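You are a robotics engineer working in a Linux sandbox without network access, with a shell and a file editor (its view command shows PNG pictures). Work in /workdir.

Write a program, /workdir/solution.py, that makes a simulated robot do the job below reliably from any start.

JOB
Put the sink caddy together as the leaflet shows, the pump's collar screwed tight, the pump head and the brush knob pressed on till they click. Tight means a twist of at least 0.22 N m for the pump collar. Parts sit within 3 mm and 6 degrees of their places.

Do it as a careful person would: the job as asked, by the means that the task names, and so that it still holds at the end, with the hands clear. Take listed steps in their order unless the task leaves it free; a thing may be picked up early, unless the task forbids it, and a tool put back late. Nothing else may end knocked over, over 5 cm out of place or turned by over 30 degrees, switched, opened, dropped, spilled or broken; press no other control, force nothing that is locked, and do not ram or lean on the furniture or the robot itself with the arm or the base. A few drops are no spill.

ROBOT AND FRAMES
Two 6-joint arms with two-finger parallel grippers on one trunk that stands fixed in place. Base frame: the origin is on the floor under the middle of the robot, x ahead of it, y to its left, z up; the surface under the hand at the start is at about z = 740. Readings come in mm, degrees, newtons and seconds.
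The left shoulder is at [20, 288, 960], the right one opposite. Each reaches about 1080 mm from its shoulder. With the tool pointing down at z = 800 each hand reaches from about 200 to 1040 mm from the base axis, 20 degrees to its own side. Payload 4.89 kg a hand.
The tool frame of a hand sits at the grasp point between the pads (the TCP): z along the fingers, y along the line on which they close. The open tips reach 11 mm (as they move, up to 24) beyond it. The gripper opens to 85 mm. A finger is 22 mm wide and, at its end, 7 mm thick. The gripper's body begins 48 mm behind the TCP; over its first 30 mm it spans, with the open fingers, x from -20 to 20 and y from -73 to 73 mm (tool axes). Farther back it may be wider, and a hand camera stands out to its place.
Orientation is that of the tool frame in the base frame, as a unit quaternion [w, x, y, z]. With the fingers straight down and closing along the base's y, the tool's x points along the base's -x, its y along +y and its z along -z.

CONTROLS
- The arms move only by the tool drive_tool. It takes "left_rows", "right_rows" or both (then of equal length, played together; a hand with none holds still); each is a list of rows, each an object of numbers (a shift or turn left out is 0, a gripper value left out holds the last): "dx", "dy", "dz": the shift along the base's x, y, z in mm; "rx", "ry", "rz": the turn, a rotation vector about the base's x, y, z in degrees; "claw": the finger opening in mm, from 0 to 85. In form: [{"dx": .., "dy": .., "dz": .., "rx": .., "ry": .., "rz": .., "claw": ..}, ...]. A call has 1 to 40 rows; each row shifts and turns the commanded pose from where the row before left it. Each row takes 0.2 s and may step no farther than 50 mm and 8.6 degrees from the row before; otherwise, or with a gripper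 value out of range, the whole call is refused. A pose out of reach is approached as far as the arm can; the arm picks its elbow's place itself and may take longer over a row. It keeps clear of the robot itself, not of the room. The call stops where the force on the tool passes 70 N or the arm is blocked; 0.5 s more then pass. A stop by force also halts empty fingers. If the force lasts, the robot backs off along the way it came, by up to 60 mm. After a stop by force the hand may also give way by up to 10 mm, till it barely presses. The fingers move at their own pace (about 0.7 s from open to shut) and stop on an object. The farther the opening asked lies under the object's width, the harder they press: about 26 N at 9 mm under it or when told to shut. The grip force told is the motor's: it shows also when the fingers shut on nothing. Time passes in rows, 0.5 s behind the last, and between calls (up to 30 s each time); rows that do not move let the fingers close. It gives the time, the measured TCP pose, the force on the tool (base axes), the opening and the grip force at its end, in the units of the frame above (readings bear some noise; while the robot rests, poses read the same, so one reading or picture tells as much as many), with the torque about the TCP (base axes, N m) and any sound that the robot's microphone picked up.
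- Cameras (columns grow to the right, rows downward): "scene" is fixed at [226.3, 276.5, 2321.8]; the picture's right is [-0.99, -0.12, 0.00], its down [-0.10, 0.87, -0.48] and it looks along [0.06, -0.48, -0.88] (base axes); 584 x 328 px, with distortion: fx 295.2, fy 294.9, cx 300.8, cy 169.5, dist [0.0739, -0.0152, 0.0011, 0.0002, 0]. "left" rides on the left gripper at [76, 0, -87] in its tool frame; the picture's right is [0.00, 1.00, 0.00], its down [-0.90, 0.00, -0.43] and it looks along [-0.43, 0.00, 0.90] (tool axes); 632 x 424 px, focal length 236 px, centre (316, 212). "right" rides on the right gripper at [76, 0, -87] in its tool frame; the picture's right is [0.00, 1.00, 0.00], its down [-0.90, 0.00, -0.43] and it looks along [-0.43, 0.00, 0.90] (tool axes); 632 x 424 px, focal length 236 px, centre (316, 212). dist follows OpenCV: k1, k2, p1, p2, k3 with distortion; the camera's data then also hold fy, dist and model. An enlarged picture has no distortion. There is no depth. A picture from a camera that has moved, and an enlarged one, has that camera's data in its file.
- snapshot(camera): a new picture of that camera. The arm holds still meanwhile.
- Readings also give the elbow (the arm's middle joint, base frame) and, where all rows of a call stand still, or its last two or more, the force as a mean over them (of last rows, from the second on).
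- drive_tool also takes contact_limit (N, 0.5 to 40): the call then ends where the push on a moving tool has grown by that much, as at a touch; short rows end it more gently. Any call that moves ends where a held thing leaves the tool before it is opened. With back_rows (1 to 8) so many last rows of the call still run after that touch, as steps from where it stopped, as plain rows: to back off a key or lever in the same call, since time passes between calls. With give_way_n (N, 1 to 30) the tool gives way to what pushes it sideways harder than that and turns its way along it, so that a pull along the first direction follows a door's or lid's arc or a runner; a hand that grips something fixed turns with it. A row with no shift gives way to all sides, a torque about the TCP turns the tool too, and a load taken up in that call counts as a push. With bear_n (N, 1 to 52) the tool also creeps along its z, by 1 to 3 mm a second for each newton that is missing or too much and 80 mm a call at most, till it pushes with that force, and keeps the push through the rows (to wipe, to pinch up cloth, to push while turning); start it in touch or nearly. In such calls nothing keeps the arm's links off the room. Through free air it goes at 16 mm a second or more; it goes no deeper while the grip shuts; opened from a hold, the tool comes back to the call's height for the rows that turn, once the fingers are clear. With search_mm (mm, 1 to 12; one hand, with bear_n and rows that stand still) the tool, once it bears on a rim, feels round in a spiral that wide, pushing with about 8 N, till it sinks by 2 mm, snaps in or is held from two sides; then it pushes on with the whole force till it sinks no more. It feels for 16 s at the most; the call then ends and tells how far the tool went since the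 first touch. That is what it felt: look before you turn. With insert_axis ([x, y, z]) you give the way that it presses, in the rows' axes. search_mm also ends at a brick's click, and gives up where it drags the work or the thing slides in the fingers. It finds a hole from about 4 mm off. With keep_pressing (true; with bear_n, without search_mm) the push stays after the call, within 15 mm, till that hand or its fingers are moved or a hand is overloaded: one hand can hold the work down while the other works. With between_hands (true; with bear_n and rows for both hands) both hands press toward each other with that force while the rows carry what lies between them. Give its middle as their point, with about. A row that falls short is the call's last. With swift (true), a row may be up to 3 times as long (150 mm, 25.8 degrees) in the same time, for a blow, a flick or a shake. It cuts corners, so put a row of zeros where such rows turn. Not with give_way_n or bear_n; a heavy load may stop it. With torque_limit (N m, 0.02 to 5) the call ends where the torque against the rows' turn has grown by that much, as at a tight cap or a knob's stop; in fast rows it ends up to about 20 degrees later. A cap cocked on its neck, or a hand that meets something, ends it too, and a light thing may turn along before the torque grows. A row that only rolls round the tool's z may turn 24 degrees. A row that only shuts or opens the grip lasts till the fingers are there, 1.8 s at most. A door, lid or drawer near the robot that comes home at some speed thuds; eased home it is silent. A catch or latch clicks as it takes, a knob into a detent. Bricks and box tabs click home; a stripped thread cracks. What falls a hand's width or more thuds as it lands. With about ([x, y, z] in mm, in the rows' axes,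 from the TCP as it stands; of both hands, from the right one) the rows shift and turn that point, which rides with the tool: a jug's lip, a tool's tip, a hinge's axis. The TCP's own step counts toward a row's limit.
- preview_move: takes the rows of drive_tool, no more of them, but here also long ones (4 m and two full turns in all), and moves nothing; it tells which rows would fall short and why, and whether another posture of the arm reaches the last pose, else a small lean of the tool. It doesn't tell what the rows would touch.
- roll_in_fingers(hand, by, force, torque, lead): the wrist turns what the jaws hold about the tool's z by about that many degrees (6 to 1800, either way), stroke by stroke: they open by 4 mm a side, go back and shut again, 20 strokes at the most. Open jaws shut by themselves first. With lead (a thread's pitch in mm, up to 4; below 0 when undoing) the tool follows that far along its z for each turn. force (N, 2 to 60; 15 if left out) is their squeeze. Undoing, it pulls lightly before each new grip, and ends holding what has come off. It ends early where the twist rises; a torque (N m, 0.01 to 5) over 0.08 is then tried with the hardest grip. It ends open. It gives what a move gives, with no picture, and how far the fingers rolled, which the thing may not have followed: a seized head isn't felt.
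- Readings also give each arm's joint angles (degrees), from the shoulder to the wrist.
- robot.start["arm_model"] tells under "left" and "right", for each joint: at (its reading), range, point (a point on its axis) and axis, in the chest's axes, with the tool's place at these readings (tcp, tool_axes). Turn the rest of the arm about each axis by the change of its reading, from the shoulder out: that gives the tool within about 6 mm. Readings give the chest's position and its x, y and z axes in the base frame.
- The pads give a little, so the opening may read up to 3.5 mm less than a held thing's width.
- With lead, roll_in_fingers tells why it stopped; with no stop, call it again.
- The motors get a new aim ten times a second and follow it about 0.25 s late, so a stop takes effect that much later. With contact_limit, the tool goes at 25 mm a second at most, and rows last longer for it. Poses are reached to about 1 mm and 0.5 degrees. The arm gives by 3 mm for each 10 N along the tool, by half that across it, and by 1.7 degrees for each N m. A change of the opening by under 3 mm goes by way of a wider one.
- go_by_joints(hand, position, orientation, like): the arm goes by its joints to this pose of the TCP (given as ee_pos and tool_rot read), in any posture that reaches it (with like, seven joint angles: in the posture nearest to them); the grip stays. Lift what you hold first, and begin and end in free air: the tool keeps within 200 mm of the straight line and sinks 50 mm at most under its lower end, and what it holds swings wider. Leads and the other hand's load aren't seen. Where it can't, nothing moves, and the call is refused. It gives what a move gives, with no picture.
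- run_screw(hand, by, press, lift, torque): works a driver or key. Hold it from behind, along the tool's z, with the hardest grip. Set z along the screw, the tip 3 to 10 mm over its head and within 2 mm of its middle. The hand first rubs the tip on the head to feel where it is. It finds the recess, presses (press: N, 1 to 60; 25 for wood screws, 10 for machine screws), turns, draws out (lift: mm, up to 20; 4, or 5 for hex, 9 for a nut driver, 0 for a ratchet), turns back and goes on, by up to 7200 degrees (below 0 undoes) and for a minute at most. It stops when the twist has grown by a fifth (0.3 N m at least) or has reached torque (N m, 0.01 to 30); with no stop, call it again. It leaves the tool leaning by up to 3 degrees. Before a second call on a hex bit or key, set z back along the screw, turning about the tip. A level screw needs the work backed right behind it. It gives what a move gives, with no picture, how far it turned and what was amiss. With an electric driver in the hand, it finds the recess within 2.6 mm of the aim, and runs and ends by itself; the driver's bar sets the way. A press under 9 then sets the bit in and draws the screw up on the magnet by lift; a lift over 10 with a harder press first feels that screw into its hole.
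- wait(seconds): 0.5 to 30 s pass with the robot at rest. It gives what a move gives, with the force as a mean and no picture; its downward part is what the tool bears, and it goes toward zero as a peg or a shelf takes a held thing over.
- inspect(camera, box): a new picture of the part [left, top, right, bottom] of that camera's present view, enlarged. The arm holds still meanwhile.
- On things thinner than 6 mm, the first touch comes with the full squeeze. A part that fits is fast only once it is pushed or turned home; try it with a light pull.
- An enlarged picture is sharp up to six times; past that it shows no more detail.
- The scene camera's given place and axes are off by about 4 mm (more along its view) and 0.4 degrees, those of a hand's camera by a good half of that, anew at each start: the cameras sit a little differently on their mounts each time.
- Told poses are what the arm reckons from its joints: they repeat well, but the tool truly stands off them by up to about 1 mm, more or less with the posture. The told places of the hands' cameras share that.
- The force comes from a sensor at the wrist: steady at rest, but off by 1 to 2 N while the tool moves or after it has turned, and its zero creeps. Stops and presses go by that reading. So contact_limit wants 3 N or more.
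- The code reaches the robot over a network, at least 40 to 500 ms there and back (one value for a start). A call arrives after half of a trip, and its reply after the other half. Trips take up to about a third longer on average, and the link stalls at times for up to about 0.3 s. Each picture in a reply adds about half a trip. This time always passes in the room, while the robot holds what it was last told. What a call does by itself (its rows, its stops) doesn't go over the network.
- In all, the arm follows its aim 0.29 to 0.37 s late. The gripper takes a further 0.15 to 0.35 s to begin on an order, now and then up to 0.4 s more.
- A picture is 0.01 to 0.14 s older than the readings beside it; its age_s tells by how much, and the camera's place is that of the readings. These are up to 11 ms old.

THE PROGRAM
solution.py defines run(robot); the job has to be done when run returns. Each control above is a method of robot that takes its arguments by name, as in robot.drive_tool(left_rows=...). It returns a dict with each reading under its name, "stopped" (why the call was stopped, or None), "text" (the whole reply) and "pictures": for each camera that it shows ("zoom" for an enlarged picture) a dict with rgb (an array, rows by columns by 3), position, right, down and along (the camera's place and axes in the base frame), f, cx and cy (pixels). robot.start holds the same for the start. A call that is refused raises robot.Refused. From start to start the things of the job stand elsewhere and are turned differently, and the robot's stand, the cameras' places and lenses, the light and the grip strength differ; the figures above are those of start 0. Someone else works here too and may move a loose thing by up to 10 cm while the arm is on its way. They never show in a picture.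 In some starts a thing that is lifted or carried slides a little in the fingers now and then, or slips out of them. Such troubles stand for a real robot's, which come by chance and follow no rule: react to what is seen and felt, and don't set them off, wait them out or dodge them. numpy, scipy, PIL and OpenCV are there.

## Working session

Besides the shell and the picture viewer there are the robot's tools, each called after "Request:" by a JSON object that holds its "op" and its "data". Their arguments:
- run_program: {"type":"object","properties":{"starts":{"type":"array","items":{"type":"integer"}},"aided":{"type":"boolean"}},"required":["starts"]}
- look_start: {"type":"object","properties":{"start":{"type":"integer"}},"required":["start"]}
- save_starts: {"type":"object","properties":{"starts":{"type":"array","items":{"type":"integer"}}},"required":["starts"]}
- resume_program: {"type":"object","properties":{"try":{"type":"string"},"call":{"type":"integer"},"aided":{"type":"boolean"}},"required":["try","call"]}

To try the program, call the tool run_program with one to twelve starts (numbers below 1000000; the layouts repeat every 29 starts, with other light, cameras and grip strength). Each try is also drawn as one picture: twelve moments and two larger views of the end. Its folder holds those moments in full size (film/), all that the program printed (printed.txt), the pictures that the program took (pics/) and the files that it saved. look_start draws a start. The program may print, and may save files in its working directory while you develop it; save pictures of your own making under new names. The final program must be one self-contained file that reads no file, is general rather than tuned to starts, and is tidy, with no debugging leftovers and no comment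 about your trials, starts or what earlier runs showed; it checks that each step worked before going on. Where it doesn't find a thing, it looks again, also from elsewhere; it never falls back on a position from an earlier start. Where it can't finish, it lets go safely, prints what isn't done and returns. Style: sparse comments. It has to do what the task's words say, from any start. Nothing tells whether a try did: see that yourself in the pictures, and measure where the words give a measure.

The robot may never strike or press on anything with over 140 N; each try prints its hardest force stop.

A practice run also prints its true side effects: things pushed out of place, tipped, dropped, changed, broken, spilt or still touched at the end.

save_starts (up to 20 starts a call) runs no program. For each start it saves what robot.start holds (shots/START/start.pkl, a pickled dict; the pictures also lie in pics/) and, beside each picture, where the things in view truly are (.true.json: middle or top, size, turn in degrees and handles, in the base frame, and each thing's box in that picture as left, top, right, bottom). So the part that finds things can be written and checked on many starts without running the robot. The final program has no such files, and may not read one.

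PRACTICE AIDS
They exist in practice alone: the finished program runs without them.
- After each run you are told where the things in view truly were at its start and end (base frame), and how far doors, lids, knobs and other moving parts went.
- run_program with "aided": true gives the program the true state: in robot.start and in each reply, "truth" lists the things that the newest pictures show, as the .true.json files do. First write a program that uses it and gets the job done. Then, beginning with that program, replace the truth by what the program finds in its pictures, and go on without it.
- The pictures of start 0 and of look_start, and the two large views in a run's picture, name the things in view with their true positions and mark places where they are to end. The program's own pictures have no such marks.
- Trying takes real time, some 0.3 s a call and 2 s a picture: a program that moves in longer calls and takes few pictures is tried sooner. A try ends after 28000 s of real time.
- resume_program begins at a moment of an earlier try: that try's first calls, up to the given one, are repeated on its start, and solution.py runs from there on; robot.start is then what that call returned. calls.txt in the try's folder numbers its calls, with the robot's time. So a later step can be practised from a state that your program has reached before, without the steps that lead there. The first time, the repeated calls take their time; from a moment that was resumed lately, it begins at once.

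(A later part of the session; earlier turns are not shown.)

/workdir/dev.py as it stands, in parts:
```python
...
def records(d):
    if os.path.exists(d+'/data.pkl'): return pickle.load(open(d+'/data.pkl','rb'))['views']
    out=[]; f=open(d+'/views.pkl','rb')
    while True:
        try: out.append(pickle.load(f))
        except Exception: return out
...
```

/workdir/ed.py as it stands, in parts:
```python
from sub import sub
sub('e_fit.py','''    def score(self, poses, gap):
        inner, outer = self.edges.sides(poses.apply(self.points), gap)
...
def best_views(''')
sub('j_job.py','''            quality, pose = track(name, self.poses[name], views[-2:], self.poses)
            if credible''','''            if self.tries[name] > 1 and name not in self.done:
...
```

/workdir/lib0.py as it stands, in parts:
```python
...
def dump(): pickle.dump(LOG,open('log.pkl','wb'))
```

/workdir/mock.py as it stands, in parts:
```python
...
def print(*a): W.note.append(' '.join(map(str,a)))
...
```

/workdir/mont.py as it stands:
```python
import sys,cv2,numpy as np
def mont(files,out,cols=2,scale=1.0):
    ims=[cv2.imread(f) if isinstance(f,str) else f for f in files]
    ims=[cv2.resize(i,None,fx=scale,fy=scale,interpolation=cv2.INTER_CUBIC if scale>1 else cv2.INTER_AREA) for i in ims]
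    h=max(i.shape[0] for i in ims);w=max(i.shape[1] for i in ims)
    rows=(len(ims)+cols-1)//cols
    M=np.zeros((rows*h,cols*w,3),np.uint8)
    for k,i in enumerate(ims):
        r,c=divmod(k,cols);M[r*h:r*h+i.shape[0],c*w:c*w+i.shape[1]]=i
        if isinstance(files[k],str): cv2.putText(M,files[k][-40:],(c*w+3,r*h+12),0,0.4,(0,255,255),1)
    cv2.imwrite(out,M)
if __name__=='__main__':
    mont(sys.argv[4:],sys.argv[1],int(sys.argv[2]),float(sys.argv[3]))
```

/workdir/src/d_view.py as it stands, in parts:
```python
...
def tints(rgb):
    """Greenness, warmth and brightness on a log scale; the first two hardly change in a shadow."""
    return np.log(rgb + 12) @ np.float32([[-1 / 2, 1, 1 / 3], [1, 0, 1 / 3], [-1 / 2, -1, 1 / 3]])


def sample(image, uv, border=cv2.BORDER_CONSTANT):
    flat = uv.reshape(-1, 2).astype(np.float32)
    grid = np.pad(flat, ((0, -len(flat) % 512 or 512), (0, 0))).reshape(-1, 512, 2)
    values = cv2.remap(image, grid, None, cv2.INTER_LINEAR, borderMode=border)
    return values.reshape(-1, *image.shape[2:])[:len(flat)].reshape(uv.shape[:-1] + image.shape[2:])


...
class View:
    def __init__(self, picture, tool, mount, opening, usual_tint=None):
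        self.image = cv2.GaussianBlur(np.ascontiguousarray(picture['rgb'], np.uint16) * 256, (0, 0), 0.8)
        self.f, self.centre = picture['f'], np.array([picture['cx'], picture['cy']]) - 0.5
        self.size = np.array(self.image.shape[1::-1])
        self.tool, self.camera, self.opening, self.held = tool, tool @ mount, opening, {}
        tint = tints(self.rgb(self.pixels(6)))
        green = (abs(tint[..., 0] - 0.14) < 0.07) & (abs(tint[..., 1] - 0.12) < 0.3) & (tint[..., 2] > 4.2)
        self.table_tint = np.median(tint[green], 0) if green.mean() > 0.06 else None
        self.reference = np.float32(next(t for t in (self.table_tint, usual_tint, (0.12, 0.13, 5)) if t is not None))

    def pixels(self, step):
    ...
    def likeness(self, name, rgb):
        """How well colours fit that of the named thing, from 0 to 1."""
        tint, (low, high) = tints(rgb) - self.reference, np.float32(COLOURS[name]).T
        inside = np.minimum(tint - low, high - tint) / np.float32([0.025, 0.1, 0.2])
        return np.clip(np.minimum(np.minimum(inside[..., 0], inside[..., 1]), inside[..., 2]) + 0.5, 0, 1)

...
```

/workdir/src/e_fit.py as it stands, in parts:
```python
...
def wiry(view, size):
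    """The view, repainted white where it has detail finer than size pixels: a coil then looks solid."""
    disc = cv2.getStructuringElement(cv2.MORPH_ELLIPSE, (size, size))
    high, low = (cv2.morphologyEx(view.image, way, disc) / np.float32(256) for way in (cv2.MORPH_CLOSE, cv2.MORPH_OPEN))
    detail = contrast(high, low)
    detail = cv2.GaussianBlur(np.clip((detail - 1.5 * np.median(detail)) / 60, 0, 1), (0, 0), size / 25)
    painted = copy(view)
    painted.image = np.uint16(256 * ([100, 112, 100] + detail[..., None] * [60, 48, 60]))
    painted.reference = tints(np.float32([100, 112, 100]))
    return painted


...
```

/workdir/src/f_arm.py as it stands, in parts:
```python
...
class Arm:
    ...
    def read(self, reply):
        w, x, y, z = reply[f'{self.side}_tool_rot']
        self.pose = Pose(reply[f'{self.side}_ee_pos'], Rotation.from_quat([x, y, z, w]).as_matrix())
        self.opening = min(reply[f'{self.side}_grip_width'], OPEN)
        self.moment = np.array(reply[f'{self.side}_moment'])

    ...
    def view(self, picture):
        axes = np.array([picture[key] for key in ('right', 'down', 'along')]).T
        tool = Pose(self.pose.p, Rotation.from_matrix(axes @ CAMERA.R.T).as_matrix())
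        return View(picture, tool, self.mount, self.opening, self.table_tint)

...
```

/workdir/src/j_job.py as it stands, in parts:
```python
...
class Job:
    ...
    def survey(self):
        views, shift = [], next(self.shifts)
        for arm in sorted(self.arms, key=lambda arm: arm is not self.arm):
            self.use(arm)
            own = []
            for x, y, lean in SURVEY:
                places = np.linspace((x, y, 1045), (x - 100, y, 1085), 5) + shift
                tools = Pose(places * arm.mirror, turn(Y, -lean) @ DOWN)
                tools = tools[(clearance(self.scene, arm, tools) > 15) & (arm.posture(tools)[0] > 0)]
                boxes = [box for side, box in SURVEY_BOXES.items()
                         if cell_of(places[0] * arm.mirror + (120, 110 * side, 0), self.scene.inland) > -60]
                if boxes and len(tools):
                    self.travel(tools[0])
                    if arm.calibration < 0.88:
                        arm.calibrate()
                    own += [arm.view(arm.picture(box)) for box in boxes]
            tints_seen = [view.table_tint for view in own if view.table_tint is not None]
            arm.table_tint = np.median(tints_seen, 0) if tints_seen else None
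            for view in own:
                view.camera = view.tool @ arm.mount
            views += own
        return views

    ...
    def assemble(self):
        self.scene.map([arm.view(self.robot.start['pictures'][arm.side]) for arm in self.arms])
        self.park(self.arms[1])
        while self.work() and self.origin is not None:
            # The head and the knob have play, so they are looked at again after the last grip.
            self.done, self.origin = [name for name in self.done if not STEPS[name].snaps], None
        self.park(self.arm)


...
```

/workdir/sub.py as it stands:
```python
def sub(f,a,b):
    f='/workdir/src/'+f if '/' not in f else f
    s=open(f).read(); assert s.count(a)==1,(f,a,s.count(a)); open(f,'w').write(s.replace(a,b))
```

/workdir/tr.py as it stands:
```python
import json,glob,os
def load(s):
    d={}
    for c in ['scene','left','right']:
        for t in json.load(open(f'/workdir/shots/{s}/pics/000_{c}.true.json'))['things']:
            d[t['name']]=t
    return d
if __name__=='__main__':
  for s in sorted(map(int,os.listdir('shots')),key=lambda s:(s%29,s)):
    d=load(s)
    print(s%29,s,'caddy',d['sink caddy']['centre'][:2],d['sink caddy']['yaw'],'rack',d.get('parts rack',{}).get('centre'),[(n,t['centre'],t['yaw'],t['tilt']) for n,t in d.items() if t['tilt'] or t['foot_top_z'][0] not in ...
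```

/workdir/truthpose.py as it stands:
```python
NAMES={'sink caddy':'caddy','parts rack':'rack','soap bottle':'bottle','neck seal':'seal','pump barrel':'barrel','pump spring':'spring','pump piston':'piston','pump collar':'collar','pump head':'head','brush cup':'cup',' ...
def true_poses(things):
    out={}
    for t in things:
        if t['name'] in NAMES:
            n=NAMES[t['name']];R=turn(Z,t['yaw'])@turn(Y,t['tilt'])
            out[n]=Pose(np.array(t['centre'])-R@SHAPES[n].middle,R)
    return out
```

View /workdir/o.png

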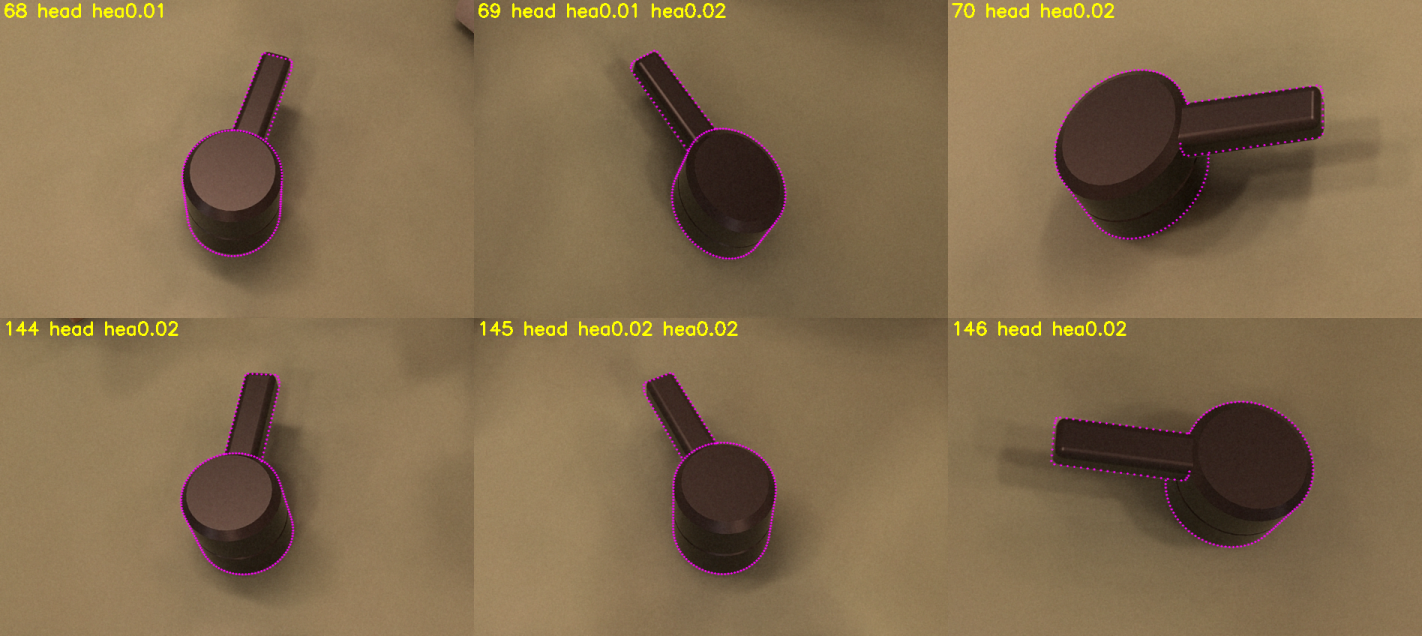

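```bash
cd /workdir && cat src/f_arm.py; ls shots | wc -l; ls runs | wc -l; df -h . | tail -1
```

```text
# ---------------------------------------------------------------- an arm

ARM_BASE, REACH = np.array([60, -420, 960.0]), 806
WRIST_RADII = np.array([64, 50, 64, 50, 64, 50, 50, 50.0])


class Arm:
    def __init__(self, robot, side):
        self.robot, self.side = robot, side
        self.mirror = np.array([1, 1 if side == 'right' else -1, 1])
        self.mount, self.calibration, self.table_tint = CAMERA, 0, None
        self.holding, self.in_hand, self.width = None, None, 0
        self.sounds = []
        self.read(robot.start)

    def read(self, reply):
        w, x, y, z = reply[f'{self.side}_tool_rot']
        self.pose = Pose(reply[f'{self.side}_ee_pos'], Rotation.from_quat([x, y, z, w]).as_matrix())
        self.opening = min(reply[f'{self.side}_grip_width'], OPEN)
        self.moment = np.array(reply[f'{self.side}_moment'])

    @property
    def loaded(self):
        return self.holding is not None and self.opening >= self.width - 4

    def posture(self, tool):
        """For tool poses: what is left to the arm's limits, the wrist's roll, and points along wrist and forearm."""
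        z, x = tool.axis * self.mirror, tool.R[..., 0] * self.mirror
        third = tool.p * self.mirror - 242 * z - ARM_BASE
        out = length(third[..., :2])
        pan = np.arctan2(third[..., 1], third[..., 0]) - np.arcsin(133.3 / np.maximum(out, 134))
        across = np.stack([-np.sin(pan), np.cos(pan), 0 * pan], -1)
        link = unit(np.cross(z, across))
        second = third - 99.7 * link
        first = second - 133.3 * across
        roll = np.degrees(np.arctan2((np.cross(link, -x) * z).sum(-1), -(x * link).sum(-1))) * self.mirror[1]
        span, toward = length(first), unit(first)
        bend = np.arccos(np.clip((span ** 2 + 392 ** 2 - 425 ** 2) / (2 * 392 * span), -1, 1))[..., None]
        forearm = np.cross(toward, across) * np.sin(bend) - toward * np.cos(bend)
        points = [third, (third + second) / 2, second, (second + first) / 2]
        points = np.stack(points + [first + d * forearm for d in (0, 70, 140, 210)], -2)
        left = np.min([REACH - span, 3 * (out - 250), 3 * (third[..., 0] - 150), 3 * (166 - abs(roll))], 0)
        return left, roll, (points + ARM_BASE) * self.mirror

    def balls(self, tool, opening):
        hand = hand_balls(round(opening))
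        centres = np.concatenate([tool.apply(hand[:, :3]), self.posture(tool)[2]], -2)
        return centres, np.r_[hand[:, 3] + hand[:, 4], WRIST_RADII]

    def between(self, a, b, step):
        """Poses on the straight way from a to b, on which the wrist rolls within its range."""
        twist = heading(((align(a.axis, b.axis) @ a.R).T @ b.R)[:, 0])
        roll = self.posture(b)[1] - self.posture(a)[1]
        twist = roll + wrap(twist - roll)
        count = int(max(length(b.p - a.p) / step, np.hypot(twist, 1.3 * angle(a.axis, b.axis)) / 8)) + 1
        return stack([Pose(a.p + s * (b.p - a.p),
                           align(a.axis, a.axis + s * (b.axis - a.axis)) @ a.R @ turn(Z, s * twist))
                      for s in np.linspace(0, 1, count + 1)])

    def drive(self, rows, **options):
        """Plays the rows; tells whether a limit among the options ended them."""
        for k in range(0, len(rows), 40):
            reply = self.robot.drive_tool(**{f'{self.side}_rows': rows[k:k + 40]}, **options)
            self.read(reply)
            self.sounds.append(str(reply.get('heard')))
            stopped = reply['stopped'] or ''
            if self.holding and (not self.loaded or 'left the tool' in stopped):
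                raise Trouble(f'the {self.holding} slipped')
            if stopped and 'asked' not in stopped:
                raise Trouble(stopped)
            if stopped:
                return True
        return False

    def follow(self, poses, step=45, **options):
        rows, last = [], self.pose
        for pose in poses:
            move = np.r_[pose.p - last.p, rotvec(pose.R @ last.R.T)]
            count = int(max(length(move[:3]) / step, length(move[3:]) / 8.5)) + 1
            rows += [dict(zip(('dx', 'dy', 'dz', 'rx', 'ry', 'rz'), (move / count).tolist()))] * count
            last = pose
        touched = self.drive(rows + [{}, {}], **options)
        if not touched and length(self.pose.p - last.p) > 12:
            raise Trouble(f'the {self.side} arm fell short')
        return touched

    def move(self, pose, step=45, **options):
        return self.follow(self.between(self.pose, pose, step)[1:], step, **options)

    def move_exactly(self, pose, step=15):
        for _ in range(2):
            self.move(pose, step)
            if length((self.pose.p - pose.p) * [1, 1, 0.4]) < 0.55:
                break

    def feel(self, pose, force, step=1.5):
        return self.move(pose, step, contact_limit=force)

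    def grip(self, name, width):
        self.drive([{'claw': 0.0}])
        self.drive([{}, {}])
        if not -3.5 < self.opening - width < 2.5:
            raise Trouble(f'the fingers missed the {name}')
        self.holding, self.width = name, self.opening

    def set_fingers(self, opening):
        opening = float(min(opening, OPEN))
        if abs(opening - self.opening) > 1:
            self.drive([{'claw': opening}])

    def let_go(self, opening):
        self.holding = None
        self.set_fingers(opening)

    def picture(self, box):
        box = [float(v) for v in box]
        for _ in range(3):
            picture = self.robot.inspect(camera=self.side, box=box)['pictures']['zoom']
            if np.percentile(picture['rgb'], 80) > 55:
                break
        return picture

    def box_round(self, P, margin):
        """The part of the picture that shows points given in the tool's frame."""
        q = self.mount.local(P)
        uv = q[:, :2] / np.maximum(q[:, 2:], 20) * FOCAL + PICTURE / 2
        share = ((np.ptp(uv, axis=0) + 2 * margin * FOCAL / np.median(q[:, 2])) / PICTURE).max()
        half = np.clip(share, 1 / 6, 0.9) * PICTURE / 2
        middle = np.clip((uv.min(0) + uv.max(0)) / 2, half, PICTURE - half)
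        return np.r_[middle - half, middle + half]

    def view(self, picture):
        axes = np.array([picture[key] for key in ('right', 'down', 'along')]).T
        tool = Pose(self.pose.p, Rotation.from_matrix(axes @ CAMERA.R.T).as_matrix())
        return View(picture, tool, self.mount, self.opening, self.table_tint)

    def view_of(self, P, margin):
        return self.view(self.picture(self.box_round(self.pose.local(P), margin)))

    def calibrate(self):
        pictures = [self.picture(self.box_round([(0, y, 0)], 28)) for y in (46, -46)]
        mount, support = calibrate(pictures, self.opening)
        if support > self.calibration:
            self.mount, self.calibration = mount, support
69
166
/dev/vda        252G   22G   60G  27% /
```

```bash
cd /workdir && export OMP_NUM_THREADS=1; cat > t51.py <<'E'
from dev import *
out=[]
for d in sorted(glob.glob('runs/0*')):
    if not (os.path.exists(d+'/views.pkl') or os.path.exists(d+'/data.pkl')): continue
    if os.path.exists(d+'/views.pkl'):
        R=[]; f=open(d+'/views.pkl','rb')
        try:
            for _ in range(30): R.append(pickle.load(f))
        except Exception: pass
    else: R=records(d)[:30]
    for side in ('left','right'):
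        T=[]
        for i,r in enumerate(R):
            if r['tag']!='survey': break
            if r['side']!=side: continue
            im=cv2.GaussianBlur(np.float32(cv2.imdecode(r['png'],1)),(0,0),.8)[::6,::6]
            T.append((i,r['f'],np.float16(tints(im))))
        if T: out.append((d,side,T))
pickle.dump(out,open('tints.pkl','wb')); print(len(out))
E
time python t51.py
```

```text
232
real	0m21.531s
user	0m18.305s
sys	0m1.306s
```

```bash
cd /workdir && export OMP_NUM_THREADS=1; cat > t52.py <<'E'
from dev import *
D=pickle.load(open('tints.pkl','rb'))
def mode(t):
    t=t.reshape(-1,3).astype(np.float32); t=t[t[:,2]>3.9]
    H,a,b=np.histogram2d(t[:,0],t[:,1],(np.arange(-.3,.5,.005),np.arange(-1,1.2,.02)))
    H=ndimage.gaussian_filter(H,2); i,j=np.unravel_index(H.argmax(),H.shape); m=(abs(t[:,0]-a[i])<.05)&(abs(t[:,1]-b[j])<.15)
    return np.r_[np.median(t[m],0),m.mean()]
rows=[]
for d,s,T in D:
    S=[t for i,f,t in T if i>1 and f<600]
    if not S: continue
    rows.append(np.r_[mode(np.array(S)),mode(T[0][2])])
    r=rows[-1]
    if abs(r[0]-.13)>.045 or abs(r[1]-.12)>.2 or abs(r[4]-r[0])>.02 or abs(r[5]-r[1])>.05: print(d,s,r)
rows=np.array(rows); print(len(rows)); print(np.percentile(rows,[0,1,5,50,95,99,100],axis=0)); print(rows.std(0))
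E
python t52.py
```

```text
runs/027_start122 right [ 0.13  0.04  4.89  0.46 -0.05  0.28  4.77  0.26]
runs/028_start151 right [ 0.13  0.08  5.12  0.45 -0.04  0.24  4.86  0.28]
runs/028_start154 right [ 0.14  0.34  5.    0.48 -0.02  0.26  4.92  0.25]
runs/028_start157 right [ 0.12  0.13  4.91  0.4  -0.05  0.35  4.82  0.29]
runs/032_start196 right [ 0.1   0.16  5.07  0.55 -0.08  0.35  4.76  0.26]
runs/034_start209 right [ 0.12  0.13  4.94  0.49 -0.06  0.28  4.96  0.24]
runs/035_start224 right [ 0.13  0.11  4.99  0.48 -0.02  0.01  4.49  0.3 ]
runs/037_start232 left [0.07 0.43 5.28 0.65 0.07 0.43 5.23 0.37]
runs/037_start254 right [ 0.14  0.15  4.98  0.48 -0.04  0.36  4.73  0.25]
runs/041_start325 right [ 0.13  0.11  5.16  0.42 -0.04  0.34  4.82  0.28]
runs/043_start341 right [ 0.1   0.09  4.98  0.47 -0.08  0.24  4.79  0.32]
runs/044_start353 right [0.07 0.46 4.91 0.63 0.06 0.46 4.97 0.23]
runs/044_start354 right [ 0.13  0.09  4.84  0.45 -0.05  0.23  4.86  0.28]
232
[[ 0.07 -0.04  4.63  0.39 -0.08 -0.04  4.49  0.17]
 [ 0.09 -0.02  4.75  0.4  -0.06 -0.02  4.74  0.2 ]
 [ 0.1   0.    4.81  0.45  0.07  0.    4.85  0.22]
 [ 0.12  0.12  5.    0.56  0.12  0.13  5.04  0.34]
 [ 0.15  0.25  5.27  0.66  0.15  0.26  5.28  0.56]
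 [ 0.15  0.33  5.31  0.67  0.15  0.36  5.33  0.64]
 [ 0.16  0.46  5.33  0.69  0.16  0.46  5.36  0.66]]
[0.01 0.08 0.13 0.07 0.04 0.08 0.14 0.11]
```

```bash
cd /workdir && export OMP_NUM_THREADS=1; cat >> t52.py <<'E'
def greenest(t,lo=82):
    t=t.reshape(-1,3).astype(np.float32); g=t[:,0]*(t[:,2]>4.2)
    return np.median(t[g>=np.percentile(g,lo)],0)
for lo in (75,80,85):
    E=np.array([greenest(T[0][2],lo)-mode(np.array([t for i,f,t in T if i>1 and f<600]))[:3] for d,s,T in D if any(i>1 and f<600 for i,f,t in T)])
    print(lo); print(np.round(np.percentile(E,[0,1,5,50,95,99,100],axis=0).T*10,2))
# old and new reference per view
diff=[];lost=0;gain=0
for d,s,T in D:
    u=greenest(T[0][2],80)
    for i,f,t in T:
        t=np.float32(t); a=(abs(t[...,0]-.14)<.07)&(abs(t[...,1]-.12)<.3)&(t[...,2]>4.2); b=(abs(t-u)<(.06,.28,.85)).all(-1)
        if a.mean()>.06 and b.mean()>.06: diff.append(np.median(t[a],0)-np.median(t[b],0))
        elif a.mean()>.06: lost+=1; print('lost',d,i,a.mean(),b.mean())
        elif b.mean()>.06: gain+=1; print('gain',d,i,a.mean(),b.mean())
print(len(diff),lost,gain); print(np.round(np.percentile(diff,[0,1,5,50,95,99,100],axis=0).T*10,2))
E
python t52.py | tail -n +23
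```

```text
75
[[-1.03 -0.19 -0.08  0.    0.08  0.1   0.12]
 [-0.13 -0.08 -0.07  0.01  0.11  0.24  2.84]
 [-8.63 -1.86 -1.23  0.27  1.6   1.82  2.3 ]]
80
[[-0.14 -0.09 -0.04  0.03  0.09  0.12  0.14]
 [-0.17 -0.14 -0.09 -0.    0.09  0.15  0.21]
 [-2.07 -1.66 -1.33  0.43  1.93  2.45  2.87]]
85
[[-0.06 -0.04 -0.    0.05  0.11  0.14  0.16]
 [-0.18 -0.17 -0.12  0.    0.14  0.2   0.26]
 [-2.3  -2.19 -1.46  0.51  2.17  2.92  3.32]]
gain runs/037_start232 0 0.005979271857560457 0.299495083709806
gain runs/037_start232 2 0.0003986181238373638 0.29670475684294445
gain runs/037_start232 3 0.012490034546904066 0.4080520861015147
gain runs/037_start232 4 0.04783417486048366 0.7527238905128887
gain runs/037_start232 5 0.009832580387988307 0.8103906457613607
gain runs/037_start232 6 0.0297634865798565 0.7209673133138453
gain runs/037_start232 7 0.006510762689343609 0.7836832314642572
gain runs/037_start232 8 0.0046505447781025775 0.7321286207812915
gain runs/037_start232 10 0.00026574541589157585 0.3800159447249535
gain runs/044_start353 1 0.0014615997874036673 0.1861546638320489
gain runs/044_start353 14 0.0006643635397289397 0.3328461334041988
gain runs/044_start353 15 0.002125963327132607 0.7513951634334308
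gain runs/044_start353 16 0.0014615997874036673 0.5512888652670741
2767 0 13
[[-0.01 -0.   -0.    0.    0.    0.01  0.12]
 [-0.47 -0.01 -0.    0.    0.    0.01  0.02]
 [-0.21 -0.08 -0.04  0.    0.04  0.08  0.9 ]]
```

```bash
cd /workdir && head -8 runs/044_start353/calls.txt | cut -c1-200; for d in runs/04[04]* runs/039*; do awk -v d=$d '/inspect/{s=$0; sub(/^[^i]*inspect/,"",s); if(s==p && NR==pn+1) n++; p=s; pn=NR; m++} END{print d, n+0, m}' $d/calls.txt; done | head -50; grep -n "table_tint" *.py | grep -v "^solution\|^final\|^t5" | cut -c1-150
```

```text
1 5.2 s drive_tool
2 10.9 s drive_tool
3 11.2 s inspect
4 11.5 s inspect
5 12.0 s inspect
6 12.3 s inspect
7 16.2 s drive_tool
8 16.4 s inspect
runs/040_start290 208 609
runs/040_start291 265 845
runs/040_start293 220 639
runs/040_start295 184 592
runs/040_start297 112 381
runs/040_start298 115 323
runs/040_start301 115 307
runs/040_start312 119 360
runs/040_start315 94 232
runs/040_start318 120 370
runs/044_start346 13 140
runs/044_start347 14 129
runs/044_start348 28 167
runs/044_start349 13 129
runs/044_start350 13 134
runs/044_start351 64 280
runs/044_start352 13 130
runs/044_start353 110 331
runs/044_start354 11 129
runs/044_start355 13 144
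runs/039_start277 40 191
runs/039_start278 13 128
runs/039_start279 31 212
runs/039_start280 13 128
runs/039_start281 16 136
runs/039_start282 31 192
runs/039_start284 40 192
runs/039_start285 16 134
runs/039_start287 31 187
runs/039_start288 13 130
cases.py:8:        t=[View(dict(rgb=cv2.imdecode(r['png'],1),f=1,cx=1,cy=1),Pose(),CAMERA,85).table_tint for r in [r for r in R if r['side']==side and
dev.py:29:        if r['tag']=='survey' and v.table_tint is not None: tint[side].append(v.table_tint)
mock.py:29:    s.f,s.centre,s.size,s.tool,s.camera,s.opening,s.held,s.table_tint=FOCAL,PICTURE/2,PICTURE,tool,tool@m,o,{},None
odd.py:8:        t=[View(dict(rgb=cv2.imdecode(r['png'],1),f=1,cx=1,cy=1),Pose(),CAMERA,85).table_tint for r in [r for r in R if r['side']==side and r
```

```bash
cd /workdir && export OMP_NUM_THREADS=1; ls runs/044_start353/pics | head -5; ls runs/*/pics 2>/dev/null | wc -l; cat > t53.py <<'E'
import glob,cv2,numpy as np
F=sorted(glob.glob('runs/044*/pics/*.png')+glob.glob('runs/044*/pics/*.jpg')); n=0
for f in F:
    p=np.percentile(cv2.imread(f)[::4,::4],80)
    if p<65: print(f,p)
print(len(F))
E
python t53.py | tail -20
```

```text
000_left.json
000_left.png
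000_right.json
000_right.png
000_scene.json
56947
1743
```

```bash
cd /workdir && export OMP_NUM_THREADS=1; python - <<'E'
from sub import sub
sub('d_view.py','''        green = (abs(tint[..., 0] - 0.14) < 0.07) & (abs(tint[..., 1] - 0.12) < 0.3) & (tint[..., 2] > 4.2)
        self.table_tint = np.median(tint[green], 0) if green.mean() > 0.06 else None
        self.reference = np.float32(next(t for t in (self.table_tint, usual_tint, (0.12, 0.13, 5)) if t is not None))
''','''        usual_tint = greenest(tint) if usual_tint is None else usual_tint
        green = (abs(tint - usual_tint) < (0.06, 0.28, 0.85)).all(-1)
        self.table_tint = np.median(tint[green], 0) if green.mean() > 0.06 else usual_tint
''')
sub('d_view.py','''def sample(image''','''def greenest(tint):
    """The tint of the greenest large surface in a picture: the table, under that camera's colour cast."""
    greenness = tint[..., 0] * (tint[..., 2] > 4.2)
    return np.median(tint[greenness >= np.percentile(greenness, 88)], 0)


def sample(image''')
sub('d_view.py','tints(rgb) - self.reference','tints(rgb) - self.table_tint')
sub('e_fit.py','painted.reference','painted.table_tint')
sub('f_arm.py','''        self.read(robot.start)
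''','''        self.read(robot.start)
        self.first_view = self.view(robot.start['pictures'][side])
        self.table_tint = self.first_view.table_tint
''')
sub('j_job.py','''            tints_seen = [view.table_tint for view in own if view.table_tint is not None]
            arm.table_tint = np.median(tints_seen, 0) if tints_seen else None
''','''            arm.table_tint = np.median([view.table_tint for view in (arm.first_view, *own)], 0)
''')
sub('j_job.py',"[arm.view(self.robot.start['pictures'][arm.side]) for arm in self.arms]","[arm.first_view for arm in self.arms]")
E
grep -n "reference" src/*.py devlog.py mock.py dev.py t24.py; cat devlog.py | head -60; sed -n 25,35p mock.py; cat t24.py
```

```text
import pickle, time, resource, builtins
cv2.setNumThreads(1)
NAMES={'sink caddy':'caddy','parts rack':'rack','soap bottle':'bottle','neck seal':'seal','pump barrel':'barrel','pump spring':'spring','pump piston':'piston','pump collar':'collar','pump head':'head','brush cup':'cup','brush head':'brush','brush knob':'knob','drain grid':'grid','sponge fin':'fin'}
class Dev:
    truth={}; n=0; f=open('log.txt','w'); vf=open('views.pkl','wb'); ff=open('fits.pkl','wb'); t=0; calls=0; t0=time.time(); fresh=(); tag='survey'
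def log(*a): builtins.print('%d/%.0f'%(Dev.calls,Dev.t),*a,file=Dev.f,flush=True)
def print(*a): log('PRINT',*a)
np.set_printoptions(precision=1,suppress=True,linewidth=200)
def true_pose(n):
    t=Dev.truth[n]; R=turn(Z,t['yaw'])@turn(Y,t['tilt'])
    return Pose(np.array(t['centre'])-R@SHAPES[n].middle,R)
def err(n,p):
    if n not in Dev.truth or p is None: return ''
    t=Dev.truth[n]; return 'err%s %s tilt %s'%('' if n in Dev.fresh else '(old)',p.apply(SHAPES[n].middle)-t['centre'],t['tilt'])+(' dyaw %.0f'%wrap(p.yaw-t['yaw'],STEPS[n].period) if n in STEPS and STEPS[n].period else '')
def ps(p): return 'None' if p is None else '%s t%.0f y%.0f'%(p.p-TABLE*Z,angle(p.axis,Z),p.yaw)
class Spy:
    def __init__(s,robot): s.r=robot; s.start=robot.start; s.Refused=robot.Refused; s.take(robot.start)
    def take(s,r):
        Dev.t=r.get('time_s',Dev.t)
        if r.get('pictures'):
            new={NAMES[t['name']]:t for t in r.get('truth') or [] if t['name'] in NAMES}
            Dev.truth={**Dev.truth,**new}; Dev.fresh=tuple(new)
        return r
    def __getattr__(s,k):
        def call(**a):
            Dev.calls+=1
            r=s.take(getattr(s.r,k)(**a))
            if r.get('heard') or (r.get('stopped') and 'asked' not in r['stopped']): log('  !',r.get('heard'),str(r.get('stopped'))[:90])
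            return r
        return call
def pp(p): return (np.array(p.p),np.array(p.R))
def safely(f,*a,**k):
    try: f(*a,**k)
    except Exception as e: log('HOOK',repr(e))
def hook(owner,name,after=None,before=None):
    f=getattr(owner,name) if owner else globals()[name]
    def g(*a,**k):
        if before: safely(before,*a,*k.values())
        r=f(*a,**k)
        if after: safely(after,r,*a,**k)
        return r
    setattr(owner,name,g) if owner else globals().__setitem__(name,g)
def _v(v,arm,pic):
    v.id=Dev.n; Dev.n+=1
    pickle.dump(dict(png=cv2.imencode('.png',np.ascontiguousarray(pic['rgb']))[1],f=v.f,cx=pic['cx'],cy=pic['cy'],tool=pp(v.tool),camera=pp(v.camera),opening=v.opening,side=arm.side,truth=Dev.truth,fresh=Dev.fresh,call=Dev.calls,held={arm.holding:pp(v.tool@arm.in_hand)} if arm.holding else {},tag=Dev.tag,poses={n:pp(p) for n,p in Dev.job.poses.items()}),Dev.vf); Dev.vf.flush()
def rec(kind,n,views,q,p): pickle.dump((kind,n,[v.id for v in views],q,pp(p)),Dev.ff); Dev.ff.flush(); return 'v%s q%.2f'%(','.join(str(v.id) for v in views),q)
hook(Arm,'view',_v)
hook(Arm,'read',lambda r,a,reply:setattr(a,'force',np.array(reply[a.side+'_ft_force'])))
hook(Job,'__init__',lambda r,j,*a:setattr(Dev,'job',j))
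hook(Job,'survey',lambda r,j,*a:log('survey',len(r),[round(float(a.calibration),2) for a in j.arms]),lambda j,*a:setattr(Dev,'tag','survey'))
hook(Job,'look',None,lambda j,n,*a:setattr(Dev,'tag',n))
hook(Job,'look_at_held',None,lambda j,*a:setattr(Dev,'tag','held '+j.arm.holding))
hook(Job,'find',lambda p,j,n,*v:log(' find',n,ps(p),err(n,p)))
hook(Job,'advance',None,lambda j,n:log('==',n))
def _pick(j,n,s,g): Dev.tag='pre '+n; log(' pick',n,j.arm.side,'tilt %.0f w%.0f open%.0f cost %.1f'%(angle(s.tool[g].axis,-Z),s.width[g],s.opening[g],s.cost[g]))
hook(Job,'take',None,_pick)
hook(Arm,'grip',lambda r,a,n,w:n!='collar' and abs(a.opening-w)>1 and log(' grip',a.opening))
hook(None,'track',lambda r,n,p,vs,o:log(' track',n,rec('track',n,vs,*r),ps(r[1]),err(n,r[1])))
def _map(s,v): s.inland,s.field=W.scene.inland,W.scene.field
Scene.map=_map
Arm.calibrate=lambda s:setattr(s,'calibration',1)
def _init(s,p,tool,m,o,t=None):
    s.f,s.centre,s.size,s.tool,s.camera,s.opening,s.held,s.table_tint=FOCAL,PICTURE/2,PICTURE,tool,tool@m,o,{},None
real_init=View.__init__
def sights(views,n,p,o,c): return [v for v in views if in_sight(v,p.apply(thinned(SHAPES[n].skin,20)),n,o).mean()>.15]
def seat_of(n):
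    st=STEPS[n]; p=W.T[st.parent]; return p.apply(st.seat)-(n=='collar')*min(W.screwed/120,9)*Z
W.seated=staticmethod(lambda n,d=4:length(mid(n,W.T[n])-SHAPES[n].middle[2]*Z-seat_of(n))<d+14*(n=='head') and (STEPS[n].parent=='caddy' or W.seated(STEPS[n].parent)))
class Fake:
# whole take_stock on the first survey of each run
exec(open('dev.py').read())
REF=pickle.load(open('ref.pkl','rb'))
if os.environ.get('X'): exec(open(os.environ['X']).read())
D=DATA+sorted(glob.glob('runs/02[78]*')+glob.glob('runs/03[2-9]*'))
if len(sys.argv)>2: D=[d for d in sorted(glob.glob('runs/0*')) if any(d.endswith(a) or d.startswith('runs/'+a) for a in sys.argv[2:])]
for d in D[int(sys.argv[1])::2] if sys.argv[1]!='a' else D:
    R,S=surveys(d); ids=S[0][:28] if d not in DATA else sum(S,[])
    V=[v for v in load_views(d,lambda r:r['id'] in ids) if v.f<600]; T=R[ids[-1]]['truth']; del R
    P={k:Pose(*v) for k,v in REF[d].items()} if d in REF else {k:tp(t,k) for k,t in T.items()}
    j=Job.__new__(Job); j.scene=Scene(); j.poses=j.scene.poses; j.done=[]; j.mirages=[]; j.tries=Counter(); j.survey=lambda:V; j.fastened=set()
    Q={}; _b=best_of
    def find(n,v,e):
        global best_of
        def b(f): r=_b(f); Q[n]=r[0]; return r
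        best_of=b
        try: return Job.find(j,n,v,e)
        finally: best_of=_b
    j.find=find; t=time.time(); j.take_stock(); out='%s %2.0fs'%(d[-3:],time.time()-t)
    for n in FINDING_ORDER:
        if n not in P: continue
        e=length(j.poses[n].apply(SHAPES[n].middle)-P[n].apply(SHAPES[n].middle)) if n in j.poses else -1
        if not 0<=e<3 or Q[n]<.56: out+=' %s q%.2f e%.0f'%(n,Q[n],e)
    print(out,flush=True)
```

```bash
cd /workdir && grep -n "collar" runs/044_start351/log.txt | cut -c1-150 | head -70
```

```text
16:42/57  find collar [672.3 199.7   0.2] t0 y0 err [0.3 0.7 0.7] tilt 0
81:206/442 == collar
83:214/458  track collar v75,76 q0.76 [672.1 199.2   1. ] t0 y0 err [0.1 0.2 1.5] tilt 0
84:214/458  pick collar left tilt 0 w36 open58 cost 0.0
85:217/464  seen collar v77 q0.76 [ 0.2 -0.1  0. ]
86:222/474  held collar v78 q0.60 d [-0.2  0.1 -0.2] r [0. 0. 0.] err [0.1 0.4 1.3] tilt 0
88:223/477 PRINT collar: the collar slipped
90:264/538  track collar v95,83,94,100 q0.15 [734.  -56.1 112.6] t0 y-86 err [  17.  -118.1  113.1] tilt 180
91:264/538  find collar [718.   62.7   0.1] t0 y0 err [1.  0.7 0.6] tilt 180
92:264/538 == collar
94:274/592  track collar v105,106 q0.67 [717.7  62.4   1.1] t0 y0 err [0.7 0.4 1.6] tilt 180
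95:274/592  tumbled collar q0.61 [717.6  62.5  30.3] t180 y-177 err [0.7 0.5 1.8] tilt 180
96:274/592  pick collar left tilt 45 w36 open58 cost 2.1
97:277/612  seen collar v107 q0.37 [-1.2  0.2 -0. ]
98:283/623  held collar v108 q0.45 d [-0.1  0.   1.5] r [ 0.2  2.6 -0.2] err [0.8 0.5 0. ] tilt 180
99:285/629  held collar v109 q0.68 d [-0.1 -0.1 -0.1] r [-0. -0.  0.] err [-0.1  0.1  0.4] tilt 92
101:291/639 == collar
103:302/670  track collar v112,113 q0.52 [692.1 153.2  18.8] t90 y113 err [-0.1 -0.1 -0.1] tilt 90
104:302/670  tumbled collar q0.52 [692.1 153.2  18.8] t90 y113 err [-0.1 -0.1 -0.1] tilt 90
105:302/670  pick collar right tilt 45 w36 open58 cost 1.7
106:305/681  seen collar v114 q0.37 [-0.5 -0.3  0. ]
107:311/693  held collar v115 q0.70 d [ 0.1 -0.1 -0.1] r [ 0. -0.  0.] err [-0.4 -0.1  0. ] tilt 90
108:313/700  held collar v116 q0.77 d [ 0.6 -0.   0. ] r [-0.   0.6  0. ] err [0.2 0.4 0.6] tilt 0
111:324/723  track collar v117,118 q0.72 [736.  -52.6 114.3] t0 y-45 err [-0.  -0.6  0.8] tilt 0
112:324/723  tumbled collar q0.72 [736.  -52.6 114.3] t0 y-45 err [-0.  -0.6  0.8] tilt 0
113:324/723  check collar OK [ 0.5 -0.8  0.3]
114:324/723 == collar
115:330/748  track collar v119,120 q0.77 [736.2 -52.  115.2] t0 y-45 err [ 0.2 -0.   1.7] tilt 0
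116:330/748  tumbled collar q0.77 [736.2 -52.  115.2] t0 y-45 err [ 0.2 -0.   1.7] tilt 0
117:330/748  pick collar left tilt 0 w36 open58 cost 0.2
118:333/754  seen collar v121 q0.77 [-0.2 -0.1  0. ]
119:339/767  held collar v122 q0.58 d [ 0.2  0.1 -0. ] r [0. 0. 0.] err [-0.2  0.3  1.1] tilt 0
120:341/770  held collar v123 q0.46 d [ 0.1  0.  -0.1] r [0. 0. 0.] err [0.2 0.1 1.4] tilt 0
124:345/778  held collar v124 q0.53 d [ 0.1 -0.  -0. ] r [0. 0. 0.] err [0.5 0.5 0.9] tilt 0
130:363/804  held collar v125 q0.51 d [-0.   0.  -0.1] r [0.  0.1 0. ] err [0.6 0.3 0.8] tilt 0
136:380/828  held collar v126 q0.50 d [ 0. -0. -0.] r [0.  0.1 0. ] err [-0.3 -0.2  1.1] tilt 0
142:398/853  held collar v127 q0.51 d [ 0. -0. -0.] r [0.  0.1 0. ] err [-0.2  0.7  1.2] tilt 0
145:404/862 PRINT collar: the collar does not go in
146:407/867  held collar v128 q0.58 d [ 0. -0. -0.] r [0.  0.1 0. ] err [ 0.2 -0.1  0.8] tilt 0
149:452/934 == collar
150:458/954  track collar v153,154 q0.74 [736.2 -52.7 115.1] t0 y-5 err [0.2 0.3 1.6] tilt 0
151:458/954  tumbled collar q0.74 [736.2 -52.7 115.1] t0 y-5 err [0.2 0.3 1.6] tilt 0
152:458/954  pick collar left tilt 0 w36 open58 cost 0.2
153:461/961  seen collar v155 q0.79 [-0.1 -0.1 -0. ]
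154:466/973  held collar v156 q0.40 d [-0.1  0.1 -0.2] r [-0.  0.  0.] err [-0.  -0.1  1.1] tilt 0
155:468/975  held collar v157 q0.41 d [ 0.1  0.  -0.1] r [-0.  0.  0.] err [0.5 0.7 1.5] tilt 0
159:473/984  held collar v158 q0.43 d [ 0.1 -0.  -0. ] r [-0.  0.  0.] err [0.5 0.3 1.5] tilt 0
165:492/1011  held collar v159 q0.45 d [ 0.4  0.  -0.2] r [-0.1  1.1  0. ] err [ 0.1 -0.2  2. ] tilt 1
171:510/1036  held collar v160 q0.43 d [-0.1  0.  -0. ] r [0.  0.1 0. ] err [0.4 0.2 0.9] tilt 0
177:529/1063  held collar v161 q0.46 d [ 0.  0. -0.] r [0.  0.1 0. ] err [-0.1  0.6  1.4] tilt 0
180:536/1073 PRINT collar: the collar does not go in
181:539/1078  held collar v162 q0.54 d [ 0. -0. -0.] r [-0.   0.1  0. ] err [0.3 0.3 1.1] tilt 1
184:584/1146 == collar
185:590/1166  track collar v187,188 q0.73 [736.2 -52.9 115.2] t0 y-54 err [0.2 0.1 1.7] tilt 0
186:590/1166  tumbled collar q0.73 [736.2 -52.9 115.2] t0 y-54 err [0.2 0.1 1.7] tilt 0
187:590/1166  pick collar left tilt 0 w36 open58 cost 0.2
188:593/1172  seen collar v189 q0.82 [ 0.3 -0.3  0. ]
189:598/1183  held collar v190 q0.42 d [-0.1  0.1 -0. ] r [-0.   0.1  0. ] err [0.  0.1 1.9] tilt 0
190:600/1185  held collar v191 q0.43 d [ 0.  0. -0.] r [ 0.   0.1 -0. ] err [-0.3  0.1  1.3] tilt 0
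194:605/1195  held collar v192 q0.46 d [ 0. -0. -0.] r [ 0.   0.1 -0. ] err [ 0.5 -0.2  1.6] tilt 0
200:625/1223  held collar v193 q0.47 d [ 0. -0.  0.] r [ 0.  0. -0.] err [ 0.1 -0.   1. ] tilt 0
206:644/1250  held collar v194 q0.47 d [ 0.  0. -0.] r [ 0.  0. -0.] err [-0.1  0.9  1.1] tilt 0
212:663/1276  held collar v195 q0.48 d [ 0. -0. -0.] r [0.  0.1 0. ] err [0.1 0.3 1.2] tilt 0
215:669/1285 PRINT collar: the collar does not go in
216:672/1290  held collar v196 q0.53 d [ 0. -0. -0.] r [-0.   0.1 -0. ] err [0.3 0.3 1.6] tilt 0
219:717/1359 == collar
220:723/1379  track collar v221,222 q0.75 [735.7 -53.3 114.6] t0 y-66 err [0.7 0.7 1.1] tilt 0
221:723/1379  tumbled collar q0.75 [735.7 -53.3 114.6] t0 y-66 err [0.7 0.7 1.1] tilt 0
222:723/1379  pick collar left tilt 0 w36 open58 cost 0.3
223:726/1387  seen collar v223 q0.76 [ 0.  -0.5  0. ]
```

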